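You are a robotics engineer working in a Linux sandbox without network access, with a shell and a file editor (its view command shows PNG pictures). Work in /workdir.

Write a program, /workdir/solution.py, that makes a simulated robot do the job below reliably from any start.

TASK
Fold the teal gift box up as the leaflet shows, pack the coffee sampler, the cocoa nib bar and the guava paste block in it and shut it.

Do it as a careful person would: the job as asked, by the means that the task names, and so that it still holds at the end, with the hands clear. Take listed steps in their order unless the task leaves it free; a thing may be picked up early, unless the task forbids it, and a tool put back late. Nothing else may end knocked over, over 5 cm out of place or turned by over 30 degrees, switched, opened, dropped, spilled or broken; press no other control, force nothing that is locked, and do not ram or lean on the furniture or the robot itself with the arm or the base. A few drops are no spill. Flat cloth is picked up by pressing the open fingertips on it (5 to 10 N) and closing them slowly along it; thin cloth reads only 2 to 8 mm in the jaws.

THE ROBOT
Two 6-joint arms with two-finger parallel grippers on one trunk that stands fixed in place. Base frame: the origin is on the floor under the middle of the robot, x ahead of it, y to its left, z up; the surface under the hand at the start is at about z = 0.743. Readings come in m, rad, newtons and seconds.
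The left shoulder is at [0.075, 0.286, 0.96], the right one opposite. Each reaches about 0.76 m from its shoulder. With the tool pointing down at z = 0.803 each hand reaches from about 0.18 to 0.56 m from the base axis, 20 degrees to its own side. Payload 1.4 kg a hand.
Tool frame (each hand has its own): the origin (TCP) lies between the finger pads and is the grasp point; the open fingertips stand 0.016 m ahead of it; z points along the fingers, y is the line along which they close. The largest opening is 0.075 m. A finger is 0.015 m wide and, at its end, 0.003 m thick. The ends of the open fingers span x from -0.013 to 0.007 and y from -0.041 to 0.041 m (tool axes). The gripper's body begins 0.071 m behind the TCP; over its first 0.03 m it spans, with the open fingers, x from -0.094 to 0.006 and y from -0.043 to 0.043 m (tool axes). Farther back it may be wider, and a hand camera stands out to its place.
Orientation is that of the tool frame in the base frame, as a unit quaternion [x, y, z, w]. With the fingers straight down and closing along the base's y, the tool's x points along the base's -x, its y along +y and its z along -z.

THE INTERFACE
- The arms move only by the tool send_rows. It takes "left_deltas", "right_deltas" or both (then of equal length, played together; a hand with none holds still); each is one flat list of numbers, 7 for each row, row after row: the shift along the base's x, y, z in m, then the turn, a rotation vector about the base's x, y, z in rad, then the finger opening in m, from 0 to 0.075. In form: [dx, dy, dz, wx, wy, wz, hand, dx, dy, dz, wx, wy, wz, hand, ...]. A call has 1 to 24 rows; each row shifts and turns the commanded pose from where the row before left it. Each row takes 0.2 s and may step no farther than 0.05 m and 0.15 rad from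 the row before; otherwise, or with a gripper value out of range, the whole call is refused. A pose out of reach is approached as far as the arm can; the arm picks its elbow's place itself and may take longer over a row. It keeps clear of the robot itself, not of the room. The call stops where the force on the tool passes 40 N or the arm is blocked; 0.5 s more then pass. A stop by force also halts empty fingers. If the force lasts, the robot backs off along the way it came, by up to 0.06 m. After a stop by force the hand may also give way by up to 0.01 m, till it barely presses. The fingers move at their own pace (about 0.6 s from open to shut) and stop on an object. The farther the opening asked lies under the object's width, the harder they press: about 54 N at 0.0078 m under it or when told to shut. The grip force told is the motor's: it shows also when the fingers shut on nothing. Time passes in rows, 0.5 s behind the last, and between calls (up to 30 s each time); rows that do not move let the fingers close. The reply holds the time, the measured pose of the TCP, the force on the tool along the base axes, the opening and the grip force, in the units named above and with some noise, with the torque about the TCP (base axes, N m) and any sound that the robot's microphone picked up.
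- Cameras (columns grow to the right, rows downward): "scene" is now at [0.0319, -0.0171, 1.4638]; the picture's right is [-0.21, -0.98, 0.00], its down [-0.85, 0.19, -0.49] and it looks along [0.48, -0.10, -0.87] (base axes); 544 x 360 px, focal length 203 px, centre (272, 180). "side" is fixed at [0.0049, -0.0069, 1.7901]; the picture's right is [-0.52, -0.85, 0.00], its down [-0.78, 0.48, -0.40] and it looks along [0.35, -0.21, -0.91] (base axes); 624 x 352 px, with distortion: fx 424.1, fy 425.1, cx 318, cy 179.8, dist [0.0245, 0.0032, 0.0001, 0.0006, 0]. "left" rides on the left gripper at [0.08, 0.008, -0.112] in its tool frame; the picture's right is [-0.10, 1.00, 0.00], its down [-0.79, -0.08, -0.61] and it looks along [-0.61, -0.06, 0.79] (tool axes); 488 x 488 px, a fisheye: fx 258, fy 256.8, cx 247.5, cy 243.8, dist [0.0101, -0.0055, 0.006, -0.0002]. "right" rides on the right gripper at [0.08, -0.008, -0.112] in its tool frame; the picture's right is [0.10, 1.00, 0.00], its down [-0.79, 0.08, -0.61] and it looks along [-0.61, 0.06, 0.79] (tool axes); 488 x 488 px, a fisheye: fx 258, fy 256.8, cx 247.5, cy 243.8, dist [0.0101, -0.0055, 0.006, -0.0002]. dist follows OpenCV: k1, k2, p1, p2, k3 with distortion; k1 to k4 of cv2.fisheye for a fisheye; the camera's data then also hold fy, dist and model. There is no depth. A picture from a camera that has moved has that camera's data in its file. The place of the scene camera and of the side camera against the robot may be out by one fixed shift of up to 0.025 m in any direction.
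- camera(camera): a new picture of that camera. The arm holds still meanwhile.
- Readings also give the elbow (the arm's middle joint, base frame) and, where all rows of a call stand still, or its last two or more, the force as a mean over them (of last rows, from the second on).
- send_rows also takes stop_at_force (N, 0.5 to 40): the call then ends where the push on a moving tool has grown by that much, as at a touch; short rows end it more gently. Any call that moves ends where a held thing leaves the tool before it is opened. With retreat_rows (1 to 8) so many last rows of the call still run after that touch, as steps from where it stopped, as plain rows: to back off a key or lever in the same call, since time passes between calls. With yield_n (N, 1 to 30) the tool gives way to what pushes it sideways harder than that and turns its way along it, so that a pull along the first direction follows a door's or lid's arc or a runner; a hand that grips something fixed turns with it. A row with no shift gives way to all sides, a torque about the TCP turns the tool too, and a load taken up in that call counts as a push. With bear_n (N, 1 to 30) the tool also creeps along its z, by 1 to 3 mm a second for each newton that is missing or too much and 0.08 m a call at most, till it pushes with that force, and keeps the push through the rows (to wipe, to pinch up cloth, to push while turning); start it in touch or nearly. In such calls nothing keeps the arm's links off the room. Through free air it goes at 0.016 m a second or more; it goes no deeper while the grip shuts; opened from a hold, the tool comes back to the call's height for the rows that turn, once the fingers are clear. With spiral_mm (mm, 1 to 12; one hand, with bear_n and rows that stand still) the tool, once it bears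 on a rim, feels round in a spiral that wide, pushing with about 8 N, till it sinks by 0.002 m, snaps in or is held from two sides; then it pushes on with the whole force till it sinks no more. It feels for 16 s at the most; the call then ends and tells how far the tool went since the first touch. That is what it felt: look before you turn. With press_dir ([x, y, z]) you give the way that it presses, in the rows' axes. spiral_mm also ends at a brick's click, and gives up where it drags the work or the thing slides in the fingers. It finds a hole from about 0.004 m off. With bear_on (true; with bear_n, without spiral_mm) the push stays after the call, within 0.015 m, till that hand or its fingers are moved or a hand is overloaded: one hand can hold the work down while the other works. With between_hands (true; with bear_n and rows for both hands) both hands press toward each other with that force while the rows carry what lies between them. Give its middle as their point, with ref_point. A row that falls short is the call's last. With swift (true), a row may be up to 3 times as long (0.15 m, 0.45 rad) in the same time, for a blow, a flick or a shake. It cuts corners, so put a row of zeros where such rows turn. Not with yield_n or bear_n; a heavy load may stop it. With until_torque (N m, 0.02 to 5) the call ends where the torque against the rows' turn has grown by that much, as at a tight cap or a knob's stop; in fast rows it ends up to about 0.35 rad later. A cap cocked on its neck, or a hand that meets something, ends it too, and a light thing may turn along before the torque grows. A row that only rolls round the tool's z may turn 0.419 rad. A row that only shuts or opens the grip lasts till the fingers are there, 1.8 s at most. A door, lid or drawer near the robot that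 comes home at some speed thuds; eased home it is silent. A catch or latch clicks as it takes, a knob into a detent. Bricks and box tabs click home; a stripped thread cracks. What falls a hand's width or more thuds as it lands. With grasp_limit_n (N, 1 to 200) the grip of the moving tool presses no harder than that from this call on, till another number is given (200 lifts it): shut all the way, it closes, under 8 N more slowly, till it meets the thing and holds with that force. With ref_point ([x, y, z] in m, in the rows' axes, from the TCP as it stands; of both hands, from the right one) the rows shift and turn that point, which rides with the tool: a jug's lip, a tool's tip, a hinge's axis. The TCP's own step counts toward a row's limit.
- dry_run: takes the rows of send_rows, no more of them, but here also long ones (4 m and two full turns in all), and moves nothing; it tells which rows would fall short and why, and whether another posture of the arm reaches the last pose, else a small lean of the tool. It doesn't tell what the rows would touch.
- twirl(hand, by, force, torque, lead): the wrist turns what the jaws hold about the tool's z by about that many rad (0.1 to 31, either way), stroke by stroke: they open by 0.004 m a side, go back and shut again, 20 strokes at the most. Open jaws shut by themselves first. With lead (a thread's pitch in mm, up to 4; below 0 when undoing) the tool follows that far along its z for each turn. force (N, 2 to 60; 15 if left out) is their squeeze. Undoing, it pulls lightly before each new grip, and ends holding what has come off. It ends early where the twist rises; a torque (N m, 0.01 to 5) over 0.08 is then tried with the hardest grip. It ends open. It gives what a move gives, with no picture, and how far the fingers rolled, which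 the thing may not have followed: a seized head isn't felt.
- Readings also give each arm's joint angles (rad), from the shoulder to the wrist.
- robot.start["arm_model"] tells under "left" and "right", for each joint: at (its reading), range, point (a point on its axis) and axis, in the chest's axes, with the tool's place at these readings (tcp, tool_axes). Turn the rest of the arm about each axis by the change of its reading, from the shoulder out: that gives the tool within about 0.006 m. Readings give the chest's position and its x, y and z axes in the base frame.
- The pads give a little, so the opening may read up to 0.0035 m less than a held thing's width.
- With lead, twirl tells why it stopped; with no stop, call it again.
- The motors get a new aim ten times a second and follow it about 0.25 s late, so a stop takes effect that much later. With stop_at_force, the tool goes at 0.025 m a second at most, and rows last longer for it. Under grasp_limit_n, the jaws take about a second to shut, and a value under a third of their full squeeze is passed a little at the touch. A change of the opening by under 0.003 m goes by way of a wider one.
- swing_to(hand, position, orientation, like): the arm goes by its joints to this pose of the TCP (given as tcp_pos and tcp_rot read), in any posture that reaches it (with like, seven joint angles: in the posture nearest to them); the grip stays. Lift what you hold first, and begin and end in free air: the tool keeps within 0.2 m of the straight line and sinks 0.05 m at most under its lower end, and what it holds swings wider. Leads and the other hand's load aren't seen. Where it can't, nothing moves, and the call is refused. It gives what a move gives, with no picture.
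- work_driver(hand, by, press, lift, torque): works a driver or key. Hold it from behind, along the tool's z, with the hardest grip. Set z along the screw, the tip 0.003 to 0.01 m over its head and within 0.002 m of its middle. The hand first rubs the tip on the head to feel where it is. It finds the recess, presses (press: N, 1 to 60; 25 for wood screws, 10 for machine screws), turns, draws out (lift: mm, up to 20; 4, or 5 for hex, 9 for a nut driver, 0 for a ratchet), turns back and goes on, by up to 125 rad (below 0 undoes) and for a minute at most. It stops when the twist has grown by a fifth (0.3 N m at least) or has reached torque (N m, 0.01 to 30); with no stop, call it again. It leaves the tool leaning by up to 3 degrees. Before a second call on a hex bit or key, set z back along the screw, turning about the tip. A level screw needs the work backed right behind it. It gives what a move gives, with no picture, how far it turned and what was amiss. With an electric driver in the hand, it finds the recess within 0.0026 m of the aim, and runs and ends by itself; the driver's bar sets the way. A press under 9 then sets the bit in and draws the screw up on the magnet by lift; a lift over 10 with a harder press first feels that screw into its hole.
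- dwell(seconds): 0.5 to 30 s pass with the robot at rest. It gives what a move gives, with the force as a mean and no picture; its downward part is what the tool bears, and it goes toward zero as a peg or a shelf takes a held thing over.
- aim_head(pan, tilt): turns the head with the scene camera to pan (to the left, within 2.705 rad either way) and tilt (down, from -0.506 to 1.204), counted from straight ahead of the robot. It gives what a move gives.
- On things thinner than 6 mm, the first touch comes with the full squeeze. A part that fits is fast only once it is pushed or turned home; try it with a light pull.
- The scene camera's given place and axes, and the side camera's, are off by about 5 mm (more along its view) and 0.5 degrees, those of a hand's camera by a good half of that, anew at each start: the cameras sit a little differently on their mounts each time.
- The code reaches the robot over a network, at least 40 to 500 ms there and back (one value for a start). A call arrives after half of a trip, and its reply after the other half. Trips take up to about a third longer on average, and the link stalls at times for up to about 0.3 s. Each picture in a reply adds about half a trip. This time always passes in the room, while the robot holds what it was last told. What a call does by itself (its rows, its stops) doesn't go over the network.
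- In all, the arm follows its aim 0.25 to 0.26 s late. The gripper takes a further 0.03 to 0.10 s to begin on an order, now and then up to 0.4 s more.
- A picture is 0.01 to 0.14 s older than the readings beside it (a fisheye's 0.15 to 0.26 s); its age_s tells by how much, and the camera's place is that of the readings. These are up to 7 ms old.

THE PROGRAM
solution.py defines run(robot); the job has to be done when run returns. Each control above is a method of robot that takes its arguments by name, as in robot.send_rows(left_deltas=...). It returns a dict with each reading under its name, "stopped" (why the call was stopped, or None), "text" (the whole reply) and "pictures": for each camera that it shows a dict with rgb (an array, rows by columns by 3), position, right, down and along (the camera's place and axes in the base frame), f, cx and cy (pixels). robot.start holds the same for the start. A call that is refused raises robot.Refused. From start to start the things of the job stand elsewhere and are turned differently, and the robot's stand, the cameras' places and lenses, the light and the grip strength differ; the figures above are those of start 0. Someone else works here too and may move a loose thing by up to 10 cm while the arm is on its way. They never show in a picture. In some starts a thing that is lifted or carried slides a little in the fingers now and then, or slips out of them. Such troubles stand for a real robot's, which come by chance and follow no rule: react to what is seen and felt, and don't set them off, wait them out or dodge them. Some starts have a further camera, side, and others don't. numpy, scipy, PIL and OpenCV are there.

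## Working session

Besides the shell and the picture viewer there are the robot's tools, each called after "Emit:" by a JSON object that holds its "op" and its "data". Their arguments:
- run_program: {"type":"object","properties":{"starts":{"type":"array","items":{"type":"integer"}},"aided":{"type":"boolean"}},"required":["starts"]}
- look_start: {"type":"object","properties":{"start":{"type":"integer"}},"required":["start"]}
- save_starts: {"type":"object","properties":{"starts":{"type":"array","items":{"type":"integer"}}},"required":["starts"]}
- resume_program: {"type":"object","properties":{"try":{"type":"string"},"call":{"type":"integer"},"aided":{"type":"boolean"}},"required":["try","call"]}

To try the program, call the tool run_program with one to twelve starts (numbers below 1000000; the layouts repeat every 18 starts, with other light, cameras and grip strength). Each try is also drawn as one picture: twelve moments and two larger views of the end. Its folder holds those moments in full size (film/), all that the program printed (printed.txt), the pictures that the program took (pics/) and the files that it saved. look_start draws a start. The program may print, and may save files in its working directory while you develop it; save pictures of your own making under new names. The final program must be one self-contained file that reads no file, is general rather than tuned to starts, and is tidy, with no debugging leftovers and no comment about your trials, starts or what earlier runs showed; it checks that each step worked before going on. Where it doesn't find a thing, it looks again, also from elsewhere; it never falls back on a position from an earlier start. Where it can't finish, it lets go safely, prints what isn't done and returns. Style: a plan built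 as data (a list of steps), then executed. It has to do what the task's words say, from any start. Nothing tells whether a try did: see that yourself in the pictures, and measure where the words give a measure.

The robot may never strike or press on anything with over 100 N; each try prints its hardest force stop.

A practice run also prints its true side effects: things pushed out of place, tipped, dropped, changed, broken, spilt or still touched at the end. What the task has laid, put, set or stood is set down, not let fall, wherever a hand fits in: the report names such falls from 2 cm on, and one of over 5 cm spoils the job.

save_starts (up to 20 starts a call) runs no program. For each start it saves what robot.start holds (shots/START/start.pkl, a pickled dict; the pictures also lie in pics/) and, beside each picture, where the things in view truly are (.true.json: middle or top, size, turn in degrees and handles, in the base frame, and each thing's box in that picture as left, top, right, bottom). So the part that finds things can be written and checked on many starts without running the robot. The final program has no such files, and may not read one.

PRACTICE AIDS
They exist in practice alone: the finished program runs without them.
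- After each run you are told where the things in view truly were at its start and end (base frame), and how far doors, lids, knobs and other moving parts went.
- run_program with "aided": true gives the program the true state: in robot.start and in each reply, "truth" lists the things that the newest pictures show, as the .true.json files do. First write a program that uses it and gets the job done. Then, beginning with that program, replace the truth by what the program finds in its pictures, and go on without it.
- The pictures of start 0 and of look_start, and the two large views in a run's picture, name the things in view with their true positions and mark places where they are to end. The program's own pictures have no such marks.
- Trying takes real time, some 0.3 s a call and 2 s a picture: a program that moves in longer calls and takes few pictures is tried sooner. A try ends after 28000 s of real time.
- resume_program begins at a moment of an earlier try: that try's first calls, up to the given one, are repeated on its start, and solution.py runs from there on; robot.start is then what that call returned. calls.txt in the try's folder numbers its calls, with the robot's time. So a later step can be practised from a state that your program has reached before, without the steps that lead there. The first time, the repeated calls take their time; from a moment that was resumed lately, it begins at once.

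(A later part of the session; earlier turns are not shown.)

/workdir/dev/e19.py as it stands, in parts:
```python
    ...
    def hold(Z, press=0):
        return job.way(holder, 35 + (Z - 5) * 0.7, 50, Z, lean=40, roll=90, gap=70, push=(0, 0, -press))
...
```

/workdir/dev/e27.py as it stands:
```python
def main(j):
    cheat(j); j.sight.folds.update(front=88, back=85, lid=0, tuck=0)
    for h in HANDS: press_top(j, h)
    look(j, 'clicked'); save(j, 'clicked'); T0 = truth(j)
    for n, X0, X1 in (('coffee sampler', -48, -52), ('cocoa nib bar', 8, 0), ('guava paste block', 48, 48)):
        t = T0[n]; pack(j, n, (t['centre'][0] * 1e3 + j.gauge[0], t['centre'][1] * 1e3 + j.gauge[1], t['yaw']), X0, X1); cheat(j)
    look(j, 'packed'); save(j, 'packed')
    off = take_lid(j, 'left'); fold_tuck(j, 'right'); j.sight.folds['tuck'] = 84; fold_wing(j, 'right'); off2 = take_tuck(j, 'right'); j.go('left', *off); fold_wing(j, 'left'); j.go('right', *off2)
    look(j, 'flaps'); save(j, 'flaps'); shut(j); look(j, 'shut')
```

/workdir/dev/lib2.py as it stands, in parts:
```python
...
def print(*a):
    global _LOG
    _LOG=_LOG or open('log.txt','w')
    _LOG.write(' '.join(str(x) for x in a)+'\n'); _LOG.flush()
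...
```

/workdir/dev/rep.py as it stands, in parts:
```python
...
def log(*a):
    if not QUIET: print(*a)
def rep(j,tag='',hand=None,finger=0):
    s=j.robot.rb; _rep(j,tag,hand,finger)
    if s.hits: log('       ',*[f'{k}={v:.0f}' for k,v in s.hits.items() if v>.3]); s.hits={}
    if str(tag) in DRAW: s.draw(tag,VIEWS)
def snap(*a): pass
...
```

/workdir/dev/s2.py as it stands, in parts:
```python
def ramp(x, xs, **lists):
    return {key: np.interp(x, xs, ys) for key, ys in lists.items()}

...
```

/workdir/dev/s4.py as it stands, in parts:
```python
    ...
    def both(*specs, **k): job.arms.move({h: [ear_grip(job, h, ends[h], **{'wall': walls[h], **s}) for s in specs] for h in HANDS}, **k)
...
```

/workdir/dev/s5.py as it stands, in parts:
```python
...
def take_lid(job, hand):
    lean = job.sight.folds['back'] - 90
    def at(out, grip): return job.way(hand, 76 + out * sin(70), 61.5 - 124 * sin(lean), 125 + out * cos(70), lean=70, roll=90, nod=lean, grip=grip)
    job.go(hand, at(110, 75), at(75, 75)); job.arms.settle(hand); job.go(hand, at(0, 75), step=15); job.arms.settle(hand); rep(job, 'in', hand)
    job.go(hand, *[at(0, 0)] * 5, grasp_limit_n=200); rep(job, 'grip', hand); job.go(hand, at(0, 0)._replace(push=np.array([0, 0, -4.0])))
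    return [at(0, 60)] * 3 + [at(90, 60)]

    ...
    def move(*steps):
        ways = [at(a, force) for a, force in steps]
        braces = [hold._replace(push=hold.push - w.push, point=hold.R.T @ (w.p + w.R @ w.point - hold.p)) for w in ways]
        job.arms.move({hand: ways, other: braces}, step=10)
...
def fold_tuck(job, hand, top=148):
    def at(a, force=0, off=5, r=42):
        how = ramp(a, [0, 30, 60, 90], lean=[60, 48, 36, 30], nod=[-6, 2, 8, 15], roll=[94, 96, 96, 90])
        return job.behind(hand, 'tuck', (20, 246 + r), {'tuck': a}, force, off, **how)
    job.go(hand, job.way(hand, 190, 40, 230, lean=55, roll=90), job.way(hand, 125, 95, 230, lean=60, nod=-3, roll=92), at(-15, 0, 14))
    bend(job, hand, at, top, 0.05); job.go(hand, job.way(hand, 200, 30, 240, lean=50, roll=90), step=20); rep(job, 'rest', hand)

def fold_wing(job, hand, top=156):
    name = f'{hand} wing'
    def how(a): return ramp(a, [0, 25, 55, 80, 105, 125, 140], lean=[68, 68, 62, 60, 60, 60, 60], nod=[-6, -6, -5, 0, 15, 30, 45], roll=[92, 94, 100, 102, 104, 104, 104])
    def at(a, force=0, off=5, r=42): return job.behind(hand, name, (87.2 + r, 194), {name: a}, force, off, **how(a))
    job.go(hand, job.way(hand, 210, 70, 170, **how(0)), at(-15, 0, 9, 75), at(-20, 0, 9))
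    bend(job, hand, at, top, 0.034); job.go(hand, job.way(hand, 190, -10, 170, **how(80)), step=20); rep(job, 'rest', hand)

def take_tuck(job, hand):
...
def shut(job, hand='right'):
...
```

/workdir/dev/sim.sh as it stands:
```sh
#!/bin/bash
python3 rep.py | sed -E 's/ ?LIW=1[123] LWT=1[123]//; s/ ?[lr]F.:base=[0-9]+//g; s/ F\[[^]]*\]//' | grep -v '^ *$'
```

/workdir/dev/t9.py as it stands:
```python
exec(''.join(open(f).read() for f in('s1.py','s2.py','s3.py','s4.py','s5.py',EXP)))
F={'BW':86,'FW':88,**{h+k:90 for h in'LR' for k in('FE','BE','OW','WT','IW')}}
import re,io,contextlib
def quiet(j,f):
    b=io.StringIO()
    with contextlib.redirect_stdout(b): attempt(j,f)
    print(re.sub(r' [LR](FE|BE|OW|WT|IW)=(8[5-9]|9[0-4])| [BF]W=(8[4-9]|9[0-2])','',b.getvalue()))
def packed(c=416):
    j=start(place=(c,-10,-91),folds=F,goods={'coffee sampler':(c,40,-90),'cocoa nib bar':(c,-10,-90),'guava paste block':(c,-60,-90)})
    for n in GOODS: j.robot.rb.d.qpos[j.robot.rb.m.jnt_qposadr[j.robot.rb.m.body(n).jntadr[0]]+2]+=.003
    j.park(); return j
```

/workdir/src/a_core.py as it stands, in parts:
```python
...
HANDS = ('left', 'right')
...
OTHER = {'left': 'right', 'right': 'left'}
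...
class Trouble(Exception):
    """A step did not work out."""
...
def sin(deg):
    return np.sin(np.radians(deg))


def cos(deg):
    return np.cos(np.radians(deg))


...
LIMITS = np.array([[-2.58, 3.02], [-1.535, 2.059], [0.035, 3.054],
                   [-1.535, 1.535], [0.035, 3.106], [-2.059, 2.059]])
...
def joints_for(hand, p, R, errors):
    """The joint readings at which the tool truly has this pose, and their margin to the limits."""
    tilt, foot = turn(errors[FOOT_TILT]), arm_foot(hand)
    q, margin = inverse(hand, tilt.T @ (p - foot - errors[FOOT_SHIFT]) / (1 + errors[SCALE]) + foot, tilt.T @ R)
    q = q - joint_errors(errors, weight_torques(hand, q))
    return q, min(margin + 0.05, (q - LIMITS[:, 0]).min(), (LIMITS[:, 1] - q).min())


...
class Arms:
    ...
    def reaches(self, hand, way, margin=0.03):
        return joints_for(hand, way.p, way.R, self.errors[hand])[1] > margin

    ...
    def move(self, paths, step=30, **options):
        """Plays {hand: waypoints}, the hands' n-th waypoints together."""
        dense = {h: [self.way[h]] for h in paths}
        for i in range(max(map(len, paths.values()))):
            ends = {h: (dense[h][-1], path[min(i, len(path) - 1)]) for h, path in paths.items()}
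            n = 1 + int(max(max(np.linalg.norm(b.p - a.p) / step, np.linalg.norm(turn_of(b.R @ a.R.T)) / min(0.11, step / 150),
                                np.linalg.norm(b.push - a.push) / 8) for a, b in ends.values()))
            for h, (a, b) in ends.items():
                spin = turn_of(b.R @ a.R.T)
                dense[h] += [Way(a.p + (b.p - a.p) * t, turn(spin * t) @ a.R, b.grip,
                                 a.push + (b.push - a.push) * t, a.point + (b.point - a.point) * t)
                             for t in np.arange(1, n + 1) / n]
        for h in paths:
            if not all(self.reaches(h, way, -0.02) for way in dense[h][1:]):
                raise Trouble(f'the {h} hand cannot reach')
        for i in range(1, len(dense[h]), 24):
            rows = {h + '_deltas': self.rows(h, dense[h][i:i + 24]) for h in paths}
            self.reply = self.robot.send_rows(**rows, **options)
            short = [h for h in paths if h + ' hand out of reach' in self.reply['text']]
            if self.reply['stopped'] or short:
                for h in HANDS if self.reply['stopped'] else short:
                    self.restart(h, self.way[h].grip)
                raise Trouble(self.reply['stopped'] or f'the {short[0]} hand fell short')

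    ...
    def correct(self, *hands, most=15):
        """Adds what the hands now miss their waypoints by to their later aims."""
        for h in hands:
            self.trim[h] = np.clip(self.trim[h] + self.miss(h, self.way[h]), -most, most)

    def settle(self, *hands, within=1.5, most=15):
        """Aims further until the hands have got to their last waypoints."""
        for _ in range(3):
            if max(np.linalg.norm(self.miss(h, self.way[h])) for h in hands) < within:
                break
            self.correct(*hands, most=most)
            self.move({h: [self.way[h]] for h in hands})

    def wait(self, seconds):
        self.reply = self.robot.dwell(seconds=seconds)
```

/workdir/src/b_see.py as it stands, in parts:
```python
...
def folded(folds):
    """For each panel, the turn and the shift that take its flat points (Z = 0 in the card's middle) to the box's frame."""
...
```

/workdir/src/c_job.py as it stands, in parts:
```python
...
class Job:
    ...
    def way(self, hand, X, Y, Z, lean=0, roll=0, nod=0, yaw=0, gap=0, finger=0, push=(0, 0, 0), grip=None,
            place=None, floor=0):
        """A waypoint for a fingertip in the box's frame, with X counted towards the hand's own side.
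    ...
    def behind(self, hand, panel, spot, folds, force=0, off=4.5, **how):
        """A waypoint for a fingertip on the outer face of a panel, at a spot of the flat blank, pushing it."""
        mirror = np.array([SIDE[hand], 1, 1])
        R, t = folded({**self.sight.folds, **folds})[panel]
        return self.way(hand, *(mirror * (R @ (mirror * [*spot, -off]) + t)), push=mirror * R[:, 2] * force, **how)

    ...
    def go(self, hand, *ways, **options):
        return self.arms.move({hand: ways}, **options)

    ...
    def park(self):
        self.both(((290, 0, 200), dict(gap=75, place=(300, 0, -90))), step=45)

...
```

```bash
cd /workdir/dev; cat >> t9.py <<'E'
def mg(j,h,*ways):
    for w in ways:
        q,m=joints_for(h,w.p,w.R,j.arms.errors[h]); print(round(m,2),np.array2string(q,precision=2))
E
time ./sim.sh <<'EOF'
EXP='e27.py'; exec(open('t9.py').read())
j=packed(400); j.sight.folds.update(front=88, back=86, lid=0, tuck=84)
hand='right'; name='right wing'
def how(a): return ramp(a, [0, 25, 55, 80, 105, 125, 140], lean=[68, 68, 62, 60, 60, 60, 60], nod=[-6, -6, -5, 0, 15, 30, 45], roll=[92, 94, 100, 102, 104, 104, 104])
def at(a, force=0, off=5, r=42): return j.behind(hand, name, (87.2 + r, 194), {name: a}, force, off, **how(a))
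mg(j,hand,j.way(hand, 200, 30, 240, lean=50, roll=90),j.way(hand, 210, 70, 170, **how(0)), at(-15, 0, 9, 75), at(-20, 0, 9), *[at(a) for a in range(0,160,20)])
print(LIMITS)
EOF
```

```text
0.15 [-0.06  0.38  1.43  1.39  0.7  -1.64]
-0.02 [-0.18  0.79  1.25  1.56  0.43 -2.  ]
0.34 [-0.05  0.85  1.29  1.19  0.39 -1.69]
0.35 [ 0.03  0.77  1.42  0.95  0.38 -1.49]
0.35 [ 0.01  0.71  1.52  0.94  0.38 -1.52]
0.35 [ 0.02  0.65  1.62  0.89  0.38 -1.54]
0.4 [ 0.05  0.57  1.72  0.81  0.43 -1.54]
0.46 [ 0.1   0.48  1.82  0.7   0.5  -1.51]
0.51 [ 0.15  0.4   1.93  0.53  0.55 -1.46]
0.57 [ 0.2   0.29  2.16  0.16  0.61 -1.42]
0.65 [ 0.26  0.24  2.35 -0.24  0.69 -1.41]
0.53 [ 0.33  0.3   2.52 -0.74  0.8  -1.48]
[[-2.6  3. ]
 [-1.5  2.1]
 [ 0.   3.1]
 [-1.5  1.5]
 [ 0.   3.1]
 [-2.1  2.1]]
real	0m0.659s
user	0m0.833s
sys	0m0.032s
```

```bash
cd /workdir/dev; sed -i 's/job.way(hand, 210, 70, 170, \*\*how(0))/job.way(hand, 200, 75, 200, lean=56, roll=90)/' s5.py; time ./sim.sh <<'EOF' | grep -v '^   '
EXP='e27.py'; exec(open('t9.py').read())
def m(j):
    j.sight.folds.update(front=88, back=86, lid=0, tuck=0)
    off = take_lid(j, 'left'); fold_tuck(j, 'right'); j.sight.folds['tuck'] = 84; fold_wing(j, 'right'); off2 = take_tuck(j, 'right'); j.go('left', *off); fold_wing(j, 'left'); j.go('right', *off2)
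    j.park(); shut(j)
quiet(packed(400), m)
EOF
```

```text
3 in l[ 76  70 125] g75 box[401  -9 -90]
4 grip l[ 76  71 125] g3 box[400  -8 -91]
7 a18 [0. 1. 0.] [-1.  0.  0.] r[ 21  68 227] g-3 box[400  -8 -91] lid=2 TF=18
8 a37 [-4.  0. -1.] [1. 0. 1.] r[ 20  60 225] g-3 box[400  -8 -91] TF=28
9 a56 [-3. -1. -2.] [2. 0. 1.] r[ 19  48 218] g-3 box[400  -7 -91] TF=47
10 a74 [-5. -1. -3.] [1. 0. 1.] r[ 19  41 208] g-3 box[400  -7 -91] lid=2 TF=66
11 a92 [-5. -1. -5.] [ 1. -0.  1.] r[ 19  37 197] g-3 box[400  -7 -91] lid=2 TF=84
12 a111 [-5. -1. -5.] [-0. -0.  1.] r[ 19  38 184] g-3 box[400  -7 -91] lid=2 TF=104
13 a130 [-5. -1. -8.] [-1. -0.  0.] r[ 19  42 173] g-3 box[399  -8 -90] lid=2 TF=122
14 a148 [-5. -2. -8.] [-1. -0.  0.] r[ 18  50 163] g-3 box[398  -8 -90] lid=2 TF=143
17 top r[ 19  49 162] g-3 box[398  -9 -89] lid=2 TF=144
21 rest r[200  29 239] g-3 box[399  -7 -90] lid=2 TF=85
23 a20 [-1. -1.  0.] [-2. -1.  1.] r[127  62 134] g-3 box[400  -7 -91] lid=2 RLW=18 TF=85
24 a39 [-1.  0.  0.] [-0. -0.  2.] r[123  50 135] g-3 box[400  -7 -91] RLW=34 TF=85
25 a58 [-2.  1. -0.] [ 0. -0.  4.] r[115  39 136] g-3 box[400  -7 -91] RLW=53 TF=85
26 a78 [-2.  1. -1.] [ 1. -0.  5.] r[102  32 137] g-3 box[400  -7 -91] RLW=74 TF=85
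27 a98 [-3.  2. -1.] [2. 0. 5.] r[ 89  31 138] g-3 box[399  -7 -91] RLW=93 TF=85
28 a117 [-5.  3. -2.] [ 2. -2.  4.] r[ 76  36 139] g-3 box[398  -5 -90] tilt1 z0.7464 RLW=112 TF=85
29 a136 [-6.  7. -4.] [-1. -2.  4.] r[ 67  45 139] g-3 box[397  -5 -90] tilt1 z0.7467 RLW=127 TF=85
30 a156 [-6.  7. -3.] [-3. -4.  5.] r[ 58  55 138] g-3 box[396  -5 -88] tilt1 z0.7476 BW=83 RLW=145 TF=85
33 top r[ 53  59 136] g-3 box[392  -8 -85] tilt3 z0.7496 lid=3 RLW=156 TF=85
37 rest r[188 -12 168] g-3 box[400  -8 -88] lid=2 RLW=92 TF=85
39 in r[ 50  48 190] g75 box[400  -8 -89] RLW=92 TF=85
40 grip r[ 49  52 200] g3 box[402  -8 -89] RLW=92 TF=67
44 a20 [-0.  3. -3.] [-2.  2.  2.] l[126  62 137] g-3 box[397 -10 -89] LLW=17 lid=-6 RLW=92 TF=71
45 a39 [-3.  0. -3.] [-7.  6.  4.] l[123  51 138] g-3 box[393 -12 -90] LLW=32 lid=-8 RLW=92 TF=73
46 a58 [ 0. -1. -1.] [-4.  7.  5.] l[114  37 137] g-3 box[391 -12 -90] LLW=51 lid=-6 RLW=92 TF=71
47 a78 [ 1. -0. -1.] [-3.  5.  4.] l[101  30 137] g-3 box[390 -12 -90] LLW=76 lid=-2 RLW=92 TF=69
48 a98 [-1. -2.  0.] [0. 3. 3.] l[ 88  30 136] g-3 box[388 -11 -91] tilt1 z0.7467 LLW=97 RLW=92 TF=67
49 a117 [-3. -2.  0.] [4. 2. 1.] l[ 75  34 136] g-3 box[388 -11 -92] tilt1 z0.7469 LLW=120 lid=2 RLW=92 TF=66
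50 a136 [-6. -9.  3.] [3. 2. 0.] l[ 70  44 133] g-3 box[387  -9 -93] tilt7 z0.7547 LLW=128 lid=11 RLW=92 TF=63
51 a156 [ -6. -15.  13.] [7. 0. 4.] l[ 66  55 123] g-3 box[391  -9 -94] tilt23 z0.7718 LLW=136 lid=34 RLW=92 TF=55
54 top l[ 63  49 136] g-3 box[388  -9 -93] tilt12 z0.7609 LLW=135 lid=14 RLW=92 TF=65
58 rest l[188 -12 172] g-3 box[387 -17 -94] tilt14 z0.7623 LLW=80 lid=13 RLW=92 TF=70
TROUBLE the right hand cannot reach 5
60 trouble  box[387 -16 -94] LLW=80 lid=14 RLW=92 TF=66
real	1m0.543s
user	1m0.456s
sys	0m0.065s
```

```bash
cd /workdir/dev; python3 - <<'E'
s=open('s5.py').read()
i=s.index('def fold_wing')
s=s[:i]+'''def hold_front(job, hand):
    def at(Z, grip, press=0): return job.way(hand, 35 + (Z - 40) * 0.8, -61.5, Z, lean=42, roll=90, nod=4, grip=grip, push=(0, 0, -press))
    job.go(hand, at(130, 45), at(80, 45)); job.arms.settle(hand, within=3); job.go(hand, at(40, 45), step=15)
    job.go(hand, *[at(40, 0)] * 4, at(40, 0, 6), grasp_limit_n=200); rep(job, 'held', hand)
    return [at(40, 40)] * 3 + [at(130, 40)]

def fold_wing(job, hand, top=156):
    name = f'{hand} wing'
    def at(a, force=0, off=4, r=38, gap=None, lid=0):
        across = r * sin(a) - off * cos(a) + 1.5
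        return job.behind(hand, name, (87.2 + r, 192), {name: a, 'lid': lid}, force, off, lean=64, roll=90, finger=-1, gap=gap or across)
    job.go(hand, job.way(hand, 200, 80, 190, lean=56, roll=90, gap=20), at(-15, 0, 12, 75, 20), at(-20, 0, 12, gap=20)); job.arms.settle(hand, within=3)
    for a, gap, lid in ((20, 40, 6), (45, 60, 12), (70, 68, 10), (90, 68, 4), (112, 62, 0)):
        job.go(hand, at(a, 0.034 * (a + 18), gap=gap, lid=lid), step=10); rep(job, f'a{a}', hand, -1)
    job.arms.settle(hand, within=2); rep(job, 'set', hand, -1)
    job.go(hand, *[at(118, 4)] * 2, at(130, 3), at(143, 2), *[at(top, 1, off=1.5)] * 3, step=10, grasp_limit_n=200); rep(job, 'top', hand, -1); job.arms.wait(10)
    job.arms.trim[hand][:] = 0
    job.go(hand, at(135), at(115, gap=45), at(95, gap=55), at(75, gap=55), at(75, off=70, gap=55), step=15); rep(job, 'rest', hand, -1)

def shut(job, hand='right', top=138):
    def pinch(lid, tuck, wider=0, up=0, reach=34, press=0):
        """Both fingertips astride the lid's front edge, as far down either face."""
        R, t = folded({**job.sight.folds, 'lid': lid})['lid']; _, Y, Z = R @ [0, 246.1, 0] + t
        half = 90 - tuck / 2; nod = lid + job.sight.folds['back'] - 90 - half
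        span = 2 * reach * sin(half) + 3 * cos(half); deep = reach * cos(half) - 1.5 * sin(half) - up
        return job.way(hand, 10, Y + deep * sin(nod), Z - deep * cos(nod), lean=15, roll=90, nod=max(nod, -24), grip=span + wider, push=(0, press * sin(nod), -press * cos(nod)))
    def over(tuck, off, gap, force=0):
        return job.behind(hand, 'tuck', (10, 246 + 34), {'tuck': tuck}, force, off, lean=15, roll=90, nod=-18, finger=-1, gap=gap)
    a = job.sight.folds['tuck']
    job.go(hand, job.way(hand, 150, 30, 250, lean=25, roll=90, grip=60), over(a, 30, 60)); job.arms.settle(hand)
    job.go(hand, over(a, 3, 60), over(100, 2, 58, 6), over(118, 2, 52, 9), step=8); rep(job, 'bent', hand, -1); job.arms.settle(hand, within=2); rep(job, 'set', hand, -1)
    job.go(hand, *[pinch(0, 120, press=5)] * 2, *[pinch(0, top, press=3)] * 3, step=8); rep(job, 'pinched', hand, -1)
    for lid in (15, 30, 45, 60, 72): job.go(hand, pinch(lid, top, press=2), step=10); rep(job, f'lid{lid}', hand, -1)
    job.arms.settle(hand, within=3); snap(job, 'scene', 'half'); job.arms.wait(4)
    job.go(hand, pinch(72, top, 12), pinch(72, top, 24, 6), pinch(72, top, 36, 14), pinch(72, top, 40, 60), step=8); rep(job, 'off', hand)
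    def flat(Z, press=0): return job.way(hand, 0, -35, Z, lean=15, roll=90, nod=10, push=(0, 0, -press))
    job.go(hand, flat(160), flat(160), flat(160), flat(70), flat(68, 8), flat(68, 16), step=10); rep(job, 'pressed', hand); job.arms.wait(10); job.go(hand, flat(72), flat(130), step=10); rep(job, 'shut', hand)

def away(job, hand): job.go(hand, job.way(hand, 260, -30, 170, gap=75), step=45)
def flaps(j):
    off = take_lid(j, 'left'); fold_tuck(j, 'right', 142); j.sight.folds['tuck'] = 82; j.go('left', *off)
    for h in ('right', 'left'):
        off = hold_front(j, OTHER[h]); fold_wing(j, h); j.go(OTHER[h], *off)
'''
open('s5.py','w').write(s)
E
cat > /tmp/a.in <<'EOF'
EXP='e27.py'; exec(open('t9.py').read())
F.update(TF=82)
def m(j):
    j.sight.folds.update(front=88, back=86, lid=0, tuck=82)
    for h in ('right','left'):
        off = hold_front(j, OTHER[h]); fold_wing(j, h); j.go(OTHER[h], *off)
quiet(packed(400), m)
EOF
cat > /tmp/b.in <<'EOF'
EXP='e27.py'; exec(open('t9.py').read())
F.update(TF=82,LLW=92,RLW=92)
def m(j):
    j.sight.folds.update(front=88, back=86, lid=0, tuck=82)
    shut(j)
quiet(packed(400), m)
EOF
./sim.sh </tmp/a.in >/tmp/a.out & ./sim.sh </tmp/b.in >/tmp/b.out; wait; cat /tmp/a.out /tmp/b.out
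```

```text
4 held l[ 34 -62  40] g3 box[401 -10 -90] TF=82
        lF+:FW=23 lF-:FW=12
6 a20 r[122  52 131] g40 box[401 -10 -90] lid=7 RLW=7 TF=82
        lF+:FW=23 lF-:FW=12 rF-:RLW=1
7 a45 r[119  33 127] g60 box[400 -10 -90] lid=13 RLW=26 TF=82
        lF+:FW=12 lF-:FW=9 rF-:RLW=2
8 a70 r[109  28 125] g68 box[401  -9 -90] lid=13 RLW=47 TF=82
        lF+:FW=23 lF-:FW=12 rF-:RLW=4
9 a90 r[ 98  35 128] g68 box[403  -7 -89] lid=6 RLW=68 TF=82
        lF+:FW=19 lF-:FW=18 rF-:RLW=6
10 a112 r[ 86  50 131] g62 box[405  -5 -87] lid=2 RLW=85 TF=82
        lF+:FW=26 lF-:FW=19 rF-:RLW=7
13 set r[ 77  40 134] g62 box[406  -3 -87] tilt1 z0.7476 lid=3 RLW=100 TF=82
        lF+:FW=26 lF-:FW=19 rF-:RLW=8
14 top r[ 69  68 135] g18 box[410   1 -85] lid=3 RLW=101 TF=82
        lF+:FW=30 lF-:FW=21 rF-:RLW=17 rF+:RLW=21
16 rest r[164  52 133] g55 box[405   0 -88] RLW=59 TF=82
        lF+:FW=30 lF-:FW=21 rF-:RLW=9
20 held r[ 33 -59  41] g3 box[405  -1 -91] RLW=59 TF=82
        lF+:FW=12 lF-:FW=11 rF+:FW=12 rF-:FW=22
22 a20 l[123  53 132] g40 box[406  -1 -91] tilt1 z0.7459 LLW=7 lid=9 RLW=59 TF=82
        rF-:FW=22 rF+:FW=12 lF-:LLW=1
23 a45 l[120  38 128] g60 box[406  -1 -90] tilt1 z0.7464 LLW=28 lid=13 RLW=59 TF=81
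        rF-:FW=22 rF+:FW=12 lF-:LLW=3
24 a70 l[113  33 125] g68 box[407  -2 -91] tilt1 z0.7459 LLW=54 lid=14 RLW=59 TF=82
        rF-:FW=22 rF+:FW=14 rpalm:TF=1 lF-:LLW=6
25 a90 l[102  39 127] g68 box[409  -5 -93] tilt1 z0.7461 LLW=70 lid=11 RLW=59 TF=82
        rF-:FW=22 rF+:FW=16 rpalm:TF=1 lF-:LLW=7
26 a112 l[ 92  53 128] g62 box[412  -9 -94] LLW=84 lid=4 RLW=59 TF=82
        rF-:FW=24 rF+:FW=25 lF-:LLW=8
29 set l[ 81  45 135] g62 box[413 -13 -95] tilt3 z0.7492 LLW=98 lid=6 RLW=59 TF=82
        rF-:FW=27 rF+:FW=27 lF-:LLW=10
30 top l[ 73  70 134] g18 box[417 -17 -97] tilt1 z0.7465 LLW=102 lid=4 RLW=59 TF=82
        rF-:FW=30 rF+:FW=29 lF-:LLW=9 lF+:LLW=1
32 rest l[164  52 133] g55 box[411 -13 -92] LLW=59 RLW=59 TF=82
        rF-:FW=30 rF+:FW=29 lF+:LLW=1 lF-:LLW=9
TROUBLE the right hand cannot reach 5
1 trouble  box[400  -9 -90] LLW=92 RLW=92 TF=82
```

```bash
cd /workdir/dev; python3 - <<'E'
s=open('s5.py').read()
i=s.index('def fold_wing'); k=s.index('def shut')
s=s[:i]+'''def braced(job, hand, hold, *ways, **options):
    """Moves one hand while the other, gripping the box at its waypoint, takes up the push."""
    braces = [hold._replace(push=hold.push - w.push, point=hold.R.T @ (w.p + w.R @ w.point - hold.p)) for w in ways]
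    job.arms.move({hand: ways, OTHER[hand]: braces}, **options)

def fold_wing(job, hand, top=156, give=0):
    name = f'{hand} wing'; hold = job.arms.way[OTHER[hand]]
    def at(a, force=0, off=4, r=42, gap=None):
        across = r * sin(a) - off * cos(a) + 1.5
        return job.behind(hand, name, (87.2 + r, 192), {name: a, 'lid': give * max(sin(2 * a), 0)}, force, off, lean=64, roll=90, finger=-1, gap=gap or across)
    job.go(hand, job.way(hand, 200, 80, 190, lean=56, roll=90, gap=20), at(-15, 0, 12, 75, 20), at(-20, 0, 12, gap=20)); job.arms.settle(hand, within=3)
    for a, gap in ((20, 40), (45, 60), (70, 70), (90, 70), (108, 66), (124, 58)):
        braced(job, hand, hold, at(a, 0.034 * (a + 18), gap=gap), step=10); job.arms.correct(*HANDS); rep(job, f'a{a}', hand, -1)
    job.arms.settle(*HANDS, within=2); rep(job, 'set', hand, -1)
    braced(job, hand, hold, *[at(126, 4)] * 2, at(135, 2), at(145, 1), *[at(top, 0, off=1.5)] * 3, step=10, grasp_limit_n=200); rep(job, 'top', hand, -1); job.arms.wait(10)
    for h in HANDS: job.arms.trim[h][:] = 0
    braced(job, hand, hold, at(135), at(115, gap=48), at(95, gap=58), at(75, gap=58), at(75, off=70, gap=58), step=15); rep(job, 'rest', hand, -1)

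def take_tuck(job, hand):
    def at(a, out, grip, off=0):
        w = job.behind(hand, 'tuck', (45, 246 + 26), {'tuck': a}, off=off, lean=42, roll=90, nod=62, grip=grip)
        return w._replace(p=w.p - w.R[:, 2] * out)
    a = job.sight.folds['tuck']
    job.go(hand, at(a, 90, 75), at(a, 60, 75)); job.arms.settle(hand); job.go(hand, at(a, 0, 75), step=15); rep(job, 'in', hand)
    job.go(hand, at(a, 0, 40), at(66, 0, 20), *[at(66, 0, 0)] * 4, grasp_limit_n=200); rep(job, 'grip', hand); job.go(hand, at(66, 0, 0)._replace(push=np.array([0, 0, -4.0])))
    return [at(70, 0, 50)] * 3 + [at(70, 80, 50)]

'''+s[k:]
open('s5.py','w').write(s)
E
cat > /tmp/a.in <<'EOF'
EXP='e27.py'; exec(open('t9.py').read())
F.update(TF=82)
def m(j):
    j.sight.folds.update(front=88, back=86, lid=0, tuck=82)
    off = hold_front(j, 'left'); fold_wing(j, 'right', give=10); j.go('left', *off)
    off = take_tuck(j, 'right'); fold_wing(j, 'left'); j.go('right', *off); rep(j)
quiet(packed(400), m)
EOF
cat > /tmp/b.in <<'EOF'
EXP='e27.py'; exec(open('t9.py').read())
F.update(TF=82,LLW=92,RLW=92)
j=packed(400); j.sight.folds.update(front=88, back=86, lid=0, tuck=82)
for lean in (0,15,30,45):
  for nod in (-24,-18,-10): print(lean,nod,end=' '); mg(j,'right',j.way('right',10,45,185,lean=lean,roll=90,nod=nod))
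EOF
./sim.sh </tmp/a.in >/tmp/a.out & ./sim.sh </tmp/b.in >/tmp/b.out; wait; cat /tmp/a.out /tmp/b.out
```

```text
4 held l[ 34 -62  40] g3 box[401 -10 -90] TF=82
        lF+:FW=23 lF-:FW=12
6 a20 r[126  50 131] g40 box[400 -10 -90] lid=8 RLW=8 TF=82
        lF+:FW=23 lF-:FW=15 rF-:RLW=1
7 a45 r[120  34 130] g60 box[395  -5 -89] lid=10 RLW=21 TF=82
        lF+:FW=28 lF-:FW=14 rF-:RLW=2 lpalm:TF=1
8 a70 r[107  29 130] g70 box[387   0 -88] lid=9 RLW=28 TF=83
        lF+:FW=25 lF-:FW=16 lpalm:TF=1 rF-:RLW=3
9 a90 r[ 89  36 138] g70 box[382  -2 -89] lid=8 RLW=16 TF=82
        lF+:FW=18 lF-:FW=17 lpalm:TF=1 rF-:RLW=5 rF-2:RLW=1
10 a108 r[ 75  35 140] g66 box[380  -6 -91] lid=7 RLW=19 TF=82
        lF+:FW=18 lF-:FW=18 rF-:RLW=3 rF-2:RLW=1 lpalm:TF=2 rF-:lid=4 rF-3:RLW=0
11 a124 r[ 65  38 136] g58 box[379  -9 -93] lid=7 RLW=17 TF=82
        lF+:FW=24 lF-:FW=20 lpalm:TF=1 rF-2:RLW=1 rF-3:RLW=1
14 set r[ 67  34 135] g58 box[373  -7 -95] tilt1 z0.7474 lid=4 RLW=12 TF=82
        lF+:FW=24 lF-:FW=17 lpalm:TF=1 rF-2:RLW=1 rF-3:RLW=1
15 top r[ 56  43 126] g20 box[381   7 -92] lid=7 RLW=14 TF=82
        lF+:FW=24 lF-:FW=19
17 rest r[165  42 131] g58 box[383   6 -89] RLW=11 TF=82
        lF+:FW=37 lF-:FW=23 rF-2:RLW=1 rF-3:RLW=1 lpalm:TF=2 rF-:lid=6 rF-:RLW=2
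20 in r[ 45  49 191] g75 box[384   8 -89] RLW=11 TF=82
        lF+:FW=10 lF-:FW=12 lF+3:LIW=3
21 grip r[ 46  51 194] g3 box[384   7 -90] lid=-4 RLW=11 TF=70
        rF-:TF=15 rF+:TF=16
24 a20 l[126  62 135] g40 box[377   2 -89] LLW=13 lid=-8 RLW=11 TF=74
        rF-:TF=17 rF+:TF=29 lF-:LLW=2
25 a45 l[122  46 137] g60 box[375   1 -89] LLW=39 lid=-7 RLW=11 TF=73
        rF-:TF=23 rF+:TF=19 lF-:LLW=4
26 a70 l[115  42 133] g70 box[369   0 -91] tilt1 z0.7466 LLW=56 lid=-11 RLW=11 TF=75
        rF-:TF=30 rF+:TF=27 lF-:LLW=7
27 a90 l[ 99  37 133] g70 box[366  -1 -92] BW=83 LLW=94 lid=-7 RLW=11 TF=74
        rF-:TF=26 rF+:TF=26 lF-:LLW=10
28 a108 l[ 87  40 132] g66 box[362  -3 -94] tilt1 z0.7466 LLW=115 lid=-9 RLW=11 TF=76
        rF-:TF=17 rF+:TF=30 lF-:LLW=13
29 a124 l[ 80  47 130] g58 box[361  -6 -96] tilt8 z0.756 LLW=122 RLW=11 TF=74
        rF-:TF=32 rF+:TF=28 lF-:LLW=13
32 set l[ 81  43 132] g58 box[359  -9 -97] tilt3 z0.7509 LLW=120 lid=-11 RLW=11 TF=80
        rF-:TF=29 rF+:TF=29 lF-:LLW=13
33 top l[ 70  60 131] g20 box[ 356  -17 -101] tilt10 z0.7617 LLW=109 lid=-5 RLW=11 TF=82
        rF-:TF=28 rF+:TF=26 lF-:LLW=11
35 rest l[166  48 133] g58 box[352 -13 -94] tilt3 z0.7504 LLW=68 lid=-29 RLW=11 TF=93
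        rF-:TF=33 rF+:TF=28 lF-:LLW=10
36   box[353 -12 -94] LLW=68 lid=-22 RLW=11 TF=81
        rF-:TF=31 rF+:TF=20
0 -24 -2.08 [ 0.61  1.22  0.24  2.02  1.33 -0.99]
0 -18 -1.64 [ 0.63  1.2   0.24  1.96  1.38 -0.95]
0 -10 -1.04 [ 0.65  1.17  0.24  1.87  1.46 -0.91]
15 -24 -1.29 [ 0.53  1.19  0.24  1.93  1.13 -1.02]
15 -18 -0.84 [ 0.55  1.16  0.24  1.86  1.18 -0.99]
15 -10 -0.23 [ 0.58  1.13  0.24  1.77  1.26 -0.95]
30 -24 -0.43 [ 0.45  1.18  0.24  1.83  0.92 -1.02]
30 -18 -0.22 [ 0.47  1.15  0.24  1.75  0.97 -1.  ]
30 -10 0.19 [ 0.49  0.81  0.85  1.34  1.04 -0.98]
45 -24 0.11 [ 0.38  0.92  0.79  1.42  0.7  -0.99]
45 -18 0.3 [ 0.39  0.78  1.01  1.23  0.74 -0.98]
45 -10 0.53 [ 0.41  0.64  1.24  1.01  0.8  -0.97]
```

```bash
cd /workdir/dev; python3 - <<'E'
s=open('s5.py').read()
i=s.index('def hold_front'); k=s.index('def shut')
s=s[:i]+'''def two(job, at, *specs, **options):
    job.arms.move({h: [at(h, *spec) for spec in specs] for h in HANDS}, **options)

def start_wings(job, top=70):
    def at(hand, a, grip, r=26, side=0):
        return job.behind(hand, f'{hand} wing', (87.2 + r, 192 + max(r - 26, 0) * 0.5), {f'{hand} wing': a}, off=side, lean=60 - a / 6, roll=90, yaw=-a, grip=grip)
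    two(job, at, (0, 60, 100), (0, 60, 70)); job.arms.settle(*HANDS, within=3); two(job, at, (0, 60), step=15)
    two(job, at, *[(0, 0)] * 5, grasp_limit_n=200); rep(job, 'grip', 'left'); rep(job, 'grip', 'right')
    two(job, at, *[(a, 0) for a in np.linspace(0, top, 6)], step=15); rep(job, 'top', 'right'); job.arms.wait(5)
    back = 0.56 * top
    two(job, at, (top * 0.8, 0), (back, 0), *[(back, 30)] * 3, (back, 30, 80), step=15); rep(job, 'rest', 'right')

def fold_wings(job, top=156):
    def at(hand, a, force=0, gap=None, off=4, r=42):
        across = r * sin(a) - off * cos(a) + 1.5
        return job.behind(hand, f'{hand} wing', (87.2 + r, 192), {f'{hand} wing': a}, force, off, lean=64, roll=90, finger=-1, gap=gap or across)
    a0 = min(job.sight.folds[f'{h} wing'] for h in HANDS)
    two(job, at, (a0 - 25, 0, 50, 25, 75), (a0, 0, 60, 16, 46)); job.arms.settle(*HANDS, within=3)
    for a, gap, r in ((60, 66, 46), (80, 70, 44), (100, 68, 42), (124, 58, 42)):
        two(job, at, (a, 0.034 * (a - a0 * 0.5), gap, 4, r), step=10); job.arms.correct(*HANDS); rep(job, f'a{a}', 'right', -1)
    job.arms.settle(*HANDS, within=2); rep(job, 'set', 'right', -1)
    two(job, at, *[(126, 4)] * 2, (135, 2), (145, 1), *[(top, 0, None, 1.5)] * 3, step=10, grasp_limit_n=200); rep(job, 'top', 'left', -1); rep(job, 'top', 'right', -1); job.arms.wait(10)
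    for h in HANDS: job.arms.trim[h][:] = 0
    two(job, at, (135,), (115, 0, 48), (95, 0, 58), (75, 0, 58), (75, 0, 58, 70), step=15); rep(job, 'rest', 'right', -1)

'''+s[k:]
s=s.replace("lean=15, roll=90, nod=max(nod, -24)","lean=42, roll=90, nod=max(nod, -20)").replace("lean=15, roll=90, nod=-18","lean=42, roll=90, nod=-18").replace("job.way(hand, 150, 30, 250, lean=25, roll=90, grip=60)","job.way(hand, 150, 30, 240, lean=42, roll=90, grip=60)")
open('s5.py','w').write(s)
E
cat > /tmp/a.in <<'EOF'
EXP='e27.py'; exec(open('t9.py').read())
F.update(TF=82)
def m(j):
    j.sight.folds.update(front=88, back=86, lid=0, tuck=82)
    start_wings(j); j.sight.folds.update({'left wing':40,'right wing':40}); fold_wings(j)
quiet(packed(400), m)
EOF
cat > /tmp/b.in <<'EOF'
EXP='e27.py'; exec(open('t9.py').read())
F.update(TF=82,LLW=92,RLW=92)
def m(j):
    j.sight.folds.update(front=88, back=86, lid=0, tuck=82)
    shut(j)
quiet(packed(380), m)
EOF
./sim.sh </tmp/a.in >/tmp/a.out & ./sim.sh </tmp/b.in >/tmp/b.out; wait; cat /tmp/a.out /tmp/b.out
```

```text
4 grip l[113  71 132] g3 box[405  -9 -90] lid=3 TF=82
        rF-:RLW=19 rF+:RLW=22 lF+:LLW=21 lF-:LLW=18
4 grip r[113  71 132] g3 box[405  -9 -90] lid=3 TF=82
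5 top r[ 97  48 134] g3 box[402 -11 -89] LLW=70 lid=-3 RLW=73 TF=82
        rF-:RLW=36 rF+:RLW=25 lF+:LLW=22 lF-:LLW=22
7 rest r[149  22 162] g30 box[403 -11 -89] LLW=39 RLW=41 TF=82
        rF-:RLW=19 rF+:RLW=16 lF+:LLW=22 lF-:LLW=21
9 a60 r[115  31 132] g66 box[403 -11 -89] LLW=52 lid=2 RLW=58 TF=82
        rF-:RLW=2 lF-:LLW=1
10 a80 r[101  30 134] g70 box[403 -11 -89] LLW=74 lid=2 RLW=78 TF=82
        rF-:RLW=3 lF-:LLW=4
11 a100 r[ 86  34 135] g68 box[403 -11 -89] LLW=97 lid=4 RLW=98 TF=82
        rF-:RLW=5 lF-:LLW=6
12 a124 r[ 70  42 135] g58 box[402 -10 -89] LLW=122 lid=3 RLW=121 TF=82
        rF-:RLW=6 lF-:LLW=7
15 set r[ 69  36 133] g58 box[402 -10 -89] LLW=122 lid=6 RLW=121 TF=82
        rF-:RLW=6 lF-:LLW=7 lF-:TF=4 rF-:TF=4
16 top l[ 75  64 134] g21 box[413  -7 -92] LLW=137 lid=9 RLW=137 TF=79
        lF-:TF=13 rF-:TF=21 rF-:RLW=14 lF-:LLW=14 rF+:lid=28 lF+:lid=14
16 top r[ 70  58 134] g22 box[413  -7 -92] LLW=137 lid=9 RLW=137 TF=79
18 rest r[165  48 133] g58 box[406  -8 -90] LLW=80 RLW=81 TF=82
        lF+:lid=5 rF+:lid=6 lF-:TF=13 rF-:TF=14 rF-:RLW=9 lF-:LLW=10
5 bent r[  0  62 171] g52 box[403   3 -98] tilt4 z0.7493 BW=83 LLW=92 lid=11 RLW=92 TF=121
        rF-:TF=8
8 set r[ 13  47 167] g52 box[ 424   -4 -101] LLW=92 lid=15 RLW=92 TF=108
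        rF-:TF=6 rF+:lid=1
9 pinched r[ 10  23 173] g29 box[ 407   -6 -101] LLW=92 lid=21 RLW=92 TF=98
        rF+:lid=24 rF-:TF=22
10 lid15 r[  6   9 167] g27 box[ 407   -4 -101] LLW=92 lid=29 RLW=92 TF=88
        rF+:lid=5 rF-:TF=5
11 lid30 r[  4  -7 153] g27 box[ 407   -4 -101] LLW=92 lid=37 RLW=92 TF=88
        rF+:lid=4 rF-:TF=3
12 lid45 r[  3 -21 136] g27 box[ 408   -4 -101] LLW=92 lid=46 RLW=92 TF=90
        rF+:lid=3 rF-:TF=3
13 lid60 r[  1 -31 115] g27 box[ 409   -4 -101] LLW=92 lid=56 RLW=92 TF=91
        rF+:lid=1 rF-:TF=3
14 lid72 r[  1 -35  95] g27 box[ 411   -3 -100] LLW=92 lid=65 RLW=92 TF=92
        rF+:lid=2 rF-:TF=3
18 off r[ 17 -68 122] g67 box[420  -9 -98] LLW=92 lid=42 RLW=92 TF=82
        rF+:lid=3 rF-:TF=3 rF+:TF=1
20 pressed r[ 37 -73  24] g-3 box[420  -8 -98] LLW=92 lid=50 RLW=92 TF=88
        rpalm:TF=1
22 shut r[  1 -37 127] g-3 box[420  -8 -98] LLW=92 lid=42 RLW=92 TF=82
        rpalm:TF=1
```

```bash
cd /workdir/dev; python3 - <<'E'
s=open('s5.py').read()
s=s.replace("force, off, lean=64, roll=90, finger=-1, gap=gap or across)","force, off, lean=64, roll=-90, finger=1, gap=gap or across)")
s=s.replace("    two(job, at, (a0 - 25, 0, 50, 25, 75)","    job.both(*[((230, 0, 190), dict(lean=50, nod=10, roll=roll, gap=50)) for roll in (45, -45, -90)])\n    two(job, at, (a0 - 25, 0, 50, 25, 75)")
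s=s.replace("rep(job, f'a{a}', 'right', -1)\n    job.arms.settle(*HANDS, within=2); rep(job, 'set', 'right', -1)","rep(job, f'a{a}', 'right', 1)\n    job.arms.settle(*HANDS, within=2); rep(job, 'set', 'right', 1)").replace("rep(job, 'top', 'left', -1); rep(job, 'top', 'right', -1)","rep(job, 'top', 'left', 1); rep(job, 'top', 'right', 1)")
s=s.replace("(75, 0, 58, 70), step=15); rep(job, 'rest', 'right', -1)","(75, 0, 58, 70), step=15); rep(job, 'rest', 'right', 1)\n    job.both(*[((230, 0, 190), dict(lean=50, nod=10, roll=roll, gap=50)) for roll in (-90, 0)])")
i=s.index('def shut'); k=s.index("    def flat(Z")
s=s[:i]+'''def shut(job, hand='right', top=140, r=36):
    def pinch(tilt, tuck, wider=0, up=0, press=0):
        """One fingertip on the tuck, the other behind the lid, which leans forward by tilt."""
        nod = max(tilt - 90 + tuck / 2, -20); slant = tilt - nod
        R, t = folded({**job.sight.folds, 'lid': tilt + 90 - job.sight.folds['back'], 'tuck': tuck})['tuck']; _, Y, Z = R @ [0, 246.1 + r, -1.5] + t
        span = (r * sin(tuck) - 1.5 * cos(tuck) + 1.5) / cos(slant)
        return job.way(hand, 0, Y - up * sin(nod) - wider / 2 * cos(nod), Z + up * cos(nod) - wider / 2 * sin(nod), lean=42, roll=90, nod=nod, finger=-1, gap=span + wider, push=(0, press * sin(tilt), -press * cos(tilt)))
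    a = job.sight.folds['tuck']; back = -10
    job.go(hand, job.way(hand, 150, 30, 240, lean=42, roll=90, grip=60), pinch(-4, a, 20, 35)); job.arms.settle(hand)
    job.go(hand, pinch(-4, a, 20, 2), pinch(-6, 95, 8, 0, 3), pinch(back, 108, 2, 0, 6), pinch(back, 122, 0, 0, 8), step=8, grasp_limit_n=200); rep(job, 'bent', hand, -1); job.arms.settle(hand, within=2); rep(job, 'set', hand, -1)
    job.go(hand, pinch(back, 130, 0, 0, 8), *[pinch(back, top, 0, 0, 7)] * 3, step=8); rep(job, 'pinched', hand, -1)
    for lid, press in ((0, 4), (15, 1.5), (30, 1), (45, 1), (60, 1), (72, 1)): job.go(hand, pinch(lid, top, press=press), step=10); rep(job, f'lid{lid}', hand, -1)
    job.arms.settle(hand, within=3); snap(job, 'scene', 'half'); job.arms.wait(4)
    job.go(hand, pinch(72, top, 12), pinch(72, top, 24, 6), pinch(72, top, 36, 14), pinch(72, top, 40, 60), step=8); rep(job, 'off', hand)
'''+s[k:]
open('s5.py','w').write(s)
E
./sim.sh </tmp/a.in >/tmp/a.out & ./sim.sh </tmp/b.in >/tmp/b.out; wait; cat /tmp/a.out /tmp/b.out
```

```text
4 grip l[113  71 132] g3 box[405  -9 -90] lid=3 TF=82
        rF-:RLW=19 rF+:RLW=22 lF+:LLW=21 lF-:LLW=18
4 grip r[113  71 132] g3 box[405  -9 -90] lid=3 TF=82
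5 top r[ 97  48 134] g3 box[402 -11 -89] LLW=70 lid=-3 RLW=73 TF=82
        rF-:RLW=36 rF+:RLW=25 lF+:LLW=22 lF-:LLW=22
7 rest r[149  22 162] g30 box[403 -11 -89] LLW=39 RLW=41 TF=82
        rF-:RLW=19 rF+:RLW=16 lF+:LLW=22 lF-:LLW=21
11 a60 r[114  32 133] g66 box[404 -10 -88] LLW=53 RLW=59 TF=82
        rF+:RLW=2 lF+:LLW=1
12 a80 r[101  29 134] g70 box[404 -10 -88] LLW=75 lid=2 RLW=78 TF=82
        rF+:RLW=3 lF+:LLW=4
13 a100 r[ 86  31 135] g68 box[404 -11 -88] LLW=98 lid=2 RLW=98 TF=82
        rF+:RLW=5 lF+:LLW=6
14 a124 r[ 71  40 136] g58 box[404 -12 -89] LLW=120 lid=3 RLW=121 TF=82
        rF+:RLW=5 lF+:LLW=7
17 set r[ 67  34 134] g58 box[414 -49 -90] LLW=66 RLW=69 TF=82
        rF+:RLW=6 lF+:LLW=8 rpalm:RLW=2
18 top l[ 64  51 133] g22 box[421 -48 -93] tilt3 z0.7485 LLW=66 lid=9 RLW=66 TF=82
        rpalm:RLW=24 rF-3:lid=73 rF+3:RLW=75 lF+:LLW=39 rF-:lid=13 rF-2:lid=10 lF-:LLW=69
18 top r[ 68  45 133] g51 box[421 -48 -93] tilt3 z0.7485 LLW=66 lid=9 RLW=66 TF=82
20 rest r[165  48 133] g58 box[423 -46 -91] LLW=65 RLW=67 TF=82
        rF-:lid=14 rF-2:lid=10 rF-3:lid=6 rpalm:RLW=25 rF+3:RLW=29 lF+:LLW=8 lF-:LLW=13
TROUBLE the right hand cannot reach 5
1 trouble  box[380  -9 -90] LLW=92 RLW=92 TF=82
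```

```bash
cd /workdir/dev; python3 - <<'E'
s=open('s5.py').read()
s=s.replace("def at(hand, a, force=0, gap=None, off=4, r=42):","def at(hand, a, force=0, gap=None, off=4, r=35):")
s=s.replace("((60, 66, 46), (80, 70, 44), (100, 68, 42), (124, 58, 42))","((60, 60, 44), (80, 60, 40), (98, 56, 37), (112, 50, 35))").replace("0.034 * (a - a0 * 0.5)","0.04 * (a - a0 * 0.5)")
s=s.replace("    job.arms.settle(*HANDS, within=2); rep(job, 'set', 'right', 1)\n    two(job, at, *[(126, 4)] * 2, (135, 2), (145, 1),","    two(job, at, *[(116, 4.5)] * 2, (128, 3)); job.arms.correct(*HANDS); rep(job, 'set', 'right', 1)\n    two(job, at, (135, 2), (145, 1),")
open('s5.py','w').write(s)
s=open('../src/a_core.py').read()
s=s.replace("""                raise Trouble(f'the {h} hand cannot reach')""","""                log('unreachable', [(i, way.p.round(), joints_for(h, way.p, way.R, self.errors[h])[0].round(2).tolist()) for i, way in enumerate(dense[h]) if not self.reaches(h, way, -0.02)][:2], len(dense[h]))  #D
                raise Trouble(f'the {h} hand cannot reach')""")
open('../src/a_core.py','w').write(s)
E
./sim.sh </tmp/a.in >/tmp/a.out & ./sim.sh </tmp/b.in >/tmp/b.out; wait; tail -n +9 /tmp/a.out; cat /tmp/b.out
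```

```text
        rF+:RLW=2 lF+:LLW=2
12 a80 r[100  33 135] g60 box[404 -10 -88] LLW=75 lid=2 RLW=78 TF=82
        rF+:RLW=4 lF+:LLW=4
13 a98 r[ 88  36 136] g56 box[404 -11 -88] LLW=95 lid=3 RLW=95 TF=82
        rF+:RLW=5 lF+:LLW=6
14 a112 r[ 79  40 136] g50 box[404 -11 -88] LLW=110 lid=4 RLW=108 TF=82
        rF+:RLW=5 lF+:LLW=7
15 set r[ 75  47 136] g32 box[402  -9 -90] LLW=123 lid=3 RLW=119 TF=82
        rF+:RLW=7 lF+:LLW=8
16 top l[ 67  56 134] g19 box[405  -9 -90] LLW=149 lid=7 RLW=145 TF=82
        rF+:RLW=13 lF+:LLW=10 rF-:lid=11 lF-:lid=10
16 top r[ 69  59 135] g19 box[405  -9 -90] LLW=149 lid=7 RLW=145 TF=82
18 rest r[164  55 133] g58 box[407  -7 -90] LLW=88 RLW=85 TF=82
        lF-:lid=7 rF-:lid=11 rF+:RLW=10 lF+:LLW=9
unreachable [(22, array([453., -24., 974.]), [0.42, 1.03, 0.39, 1.65, 0.78, -0.97])] 23
TROUBLE the right hand cannot reach 5
1 trouble  box[380  -9 -90] LLW=92 RLW=92 TF=82
```

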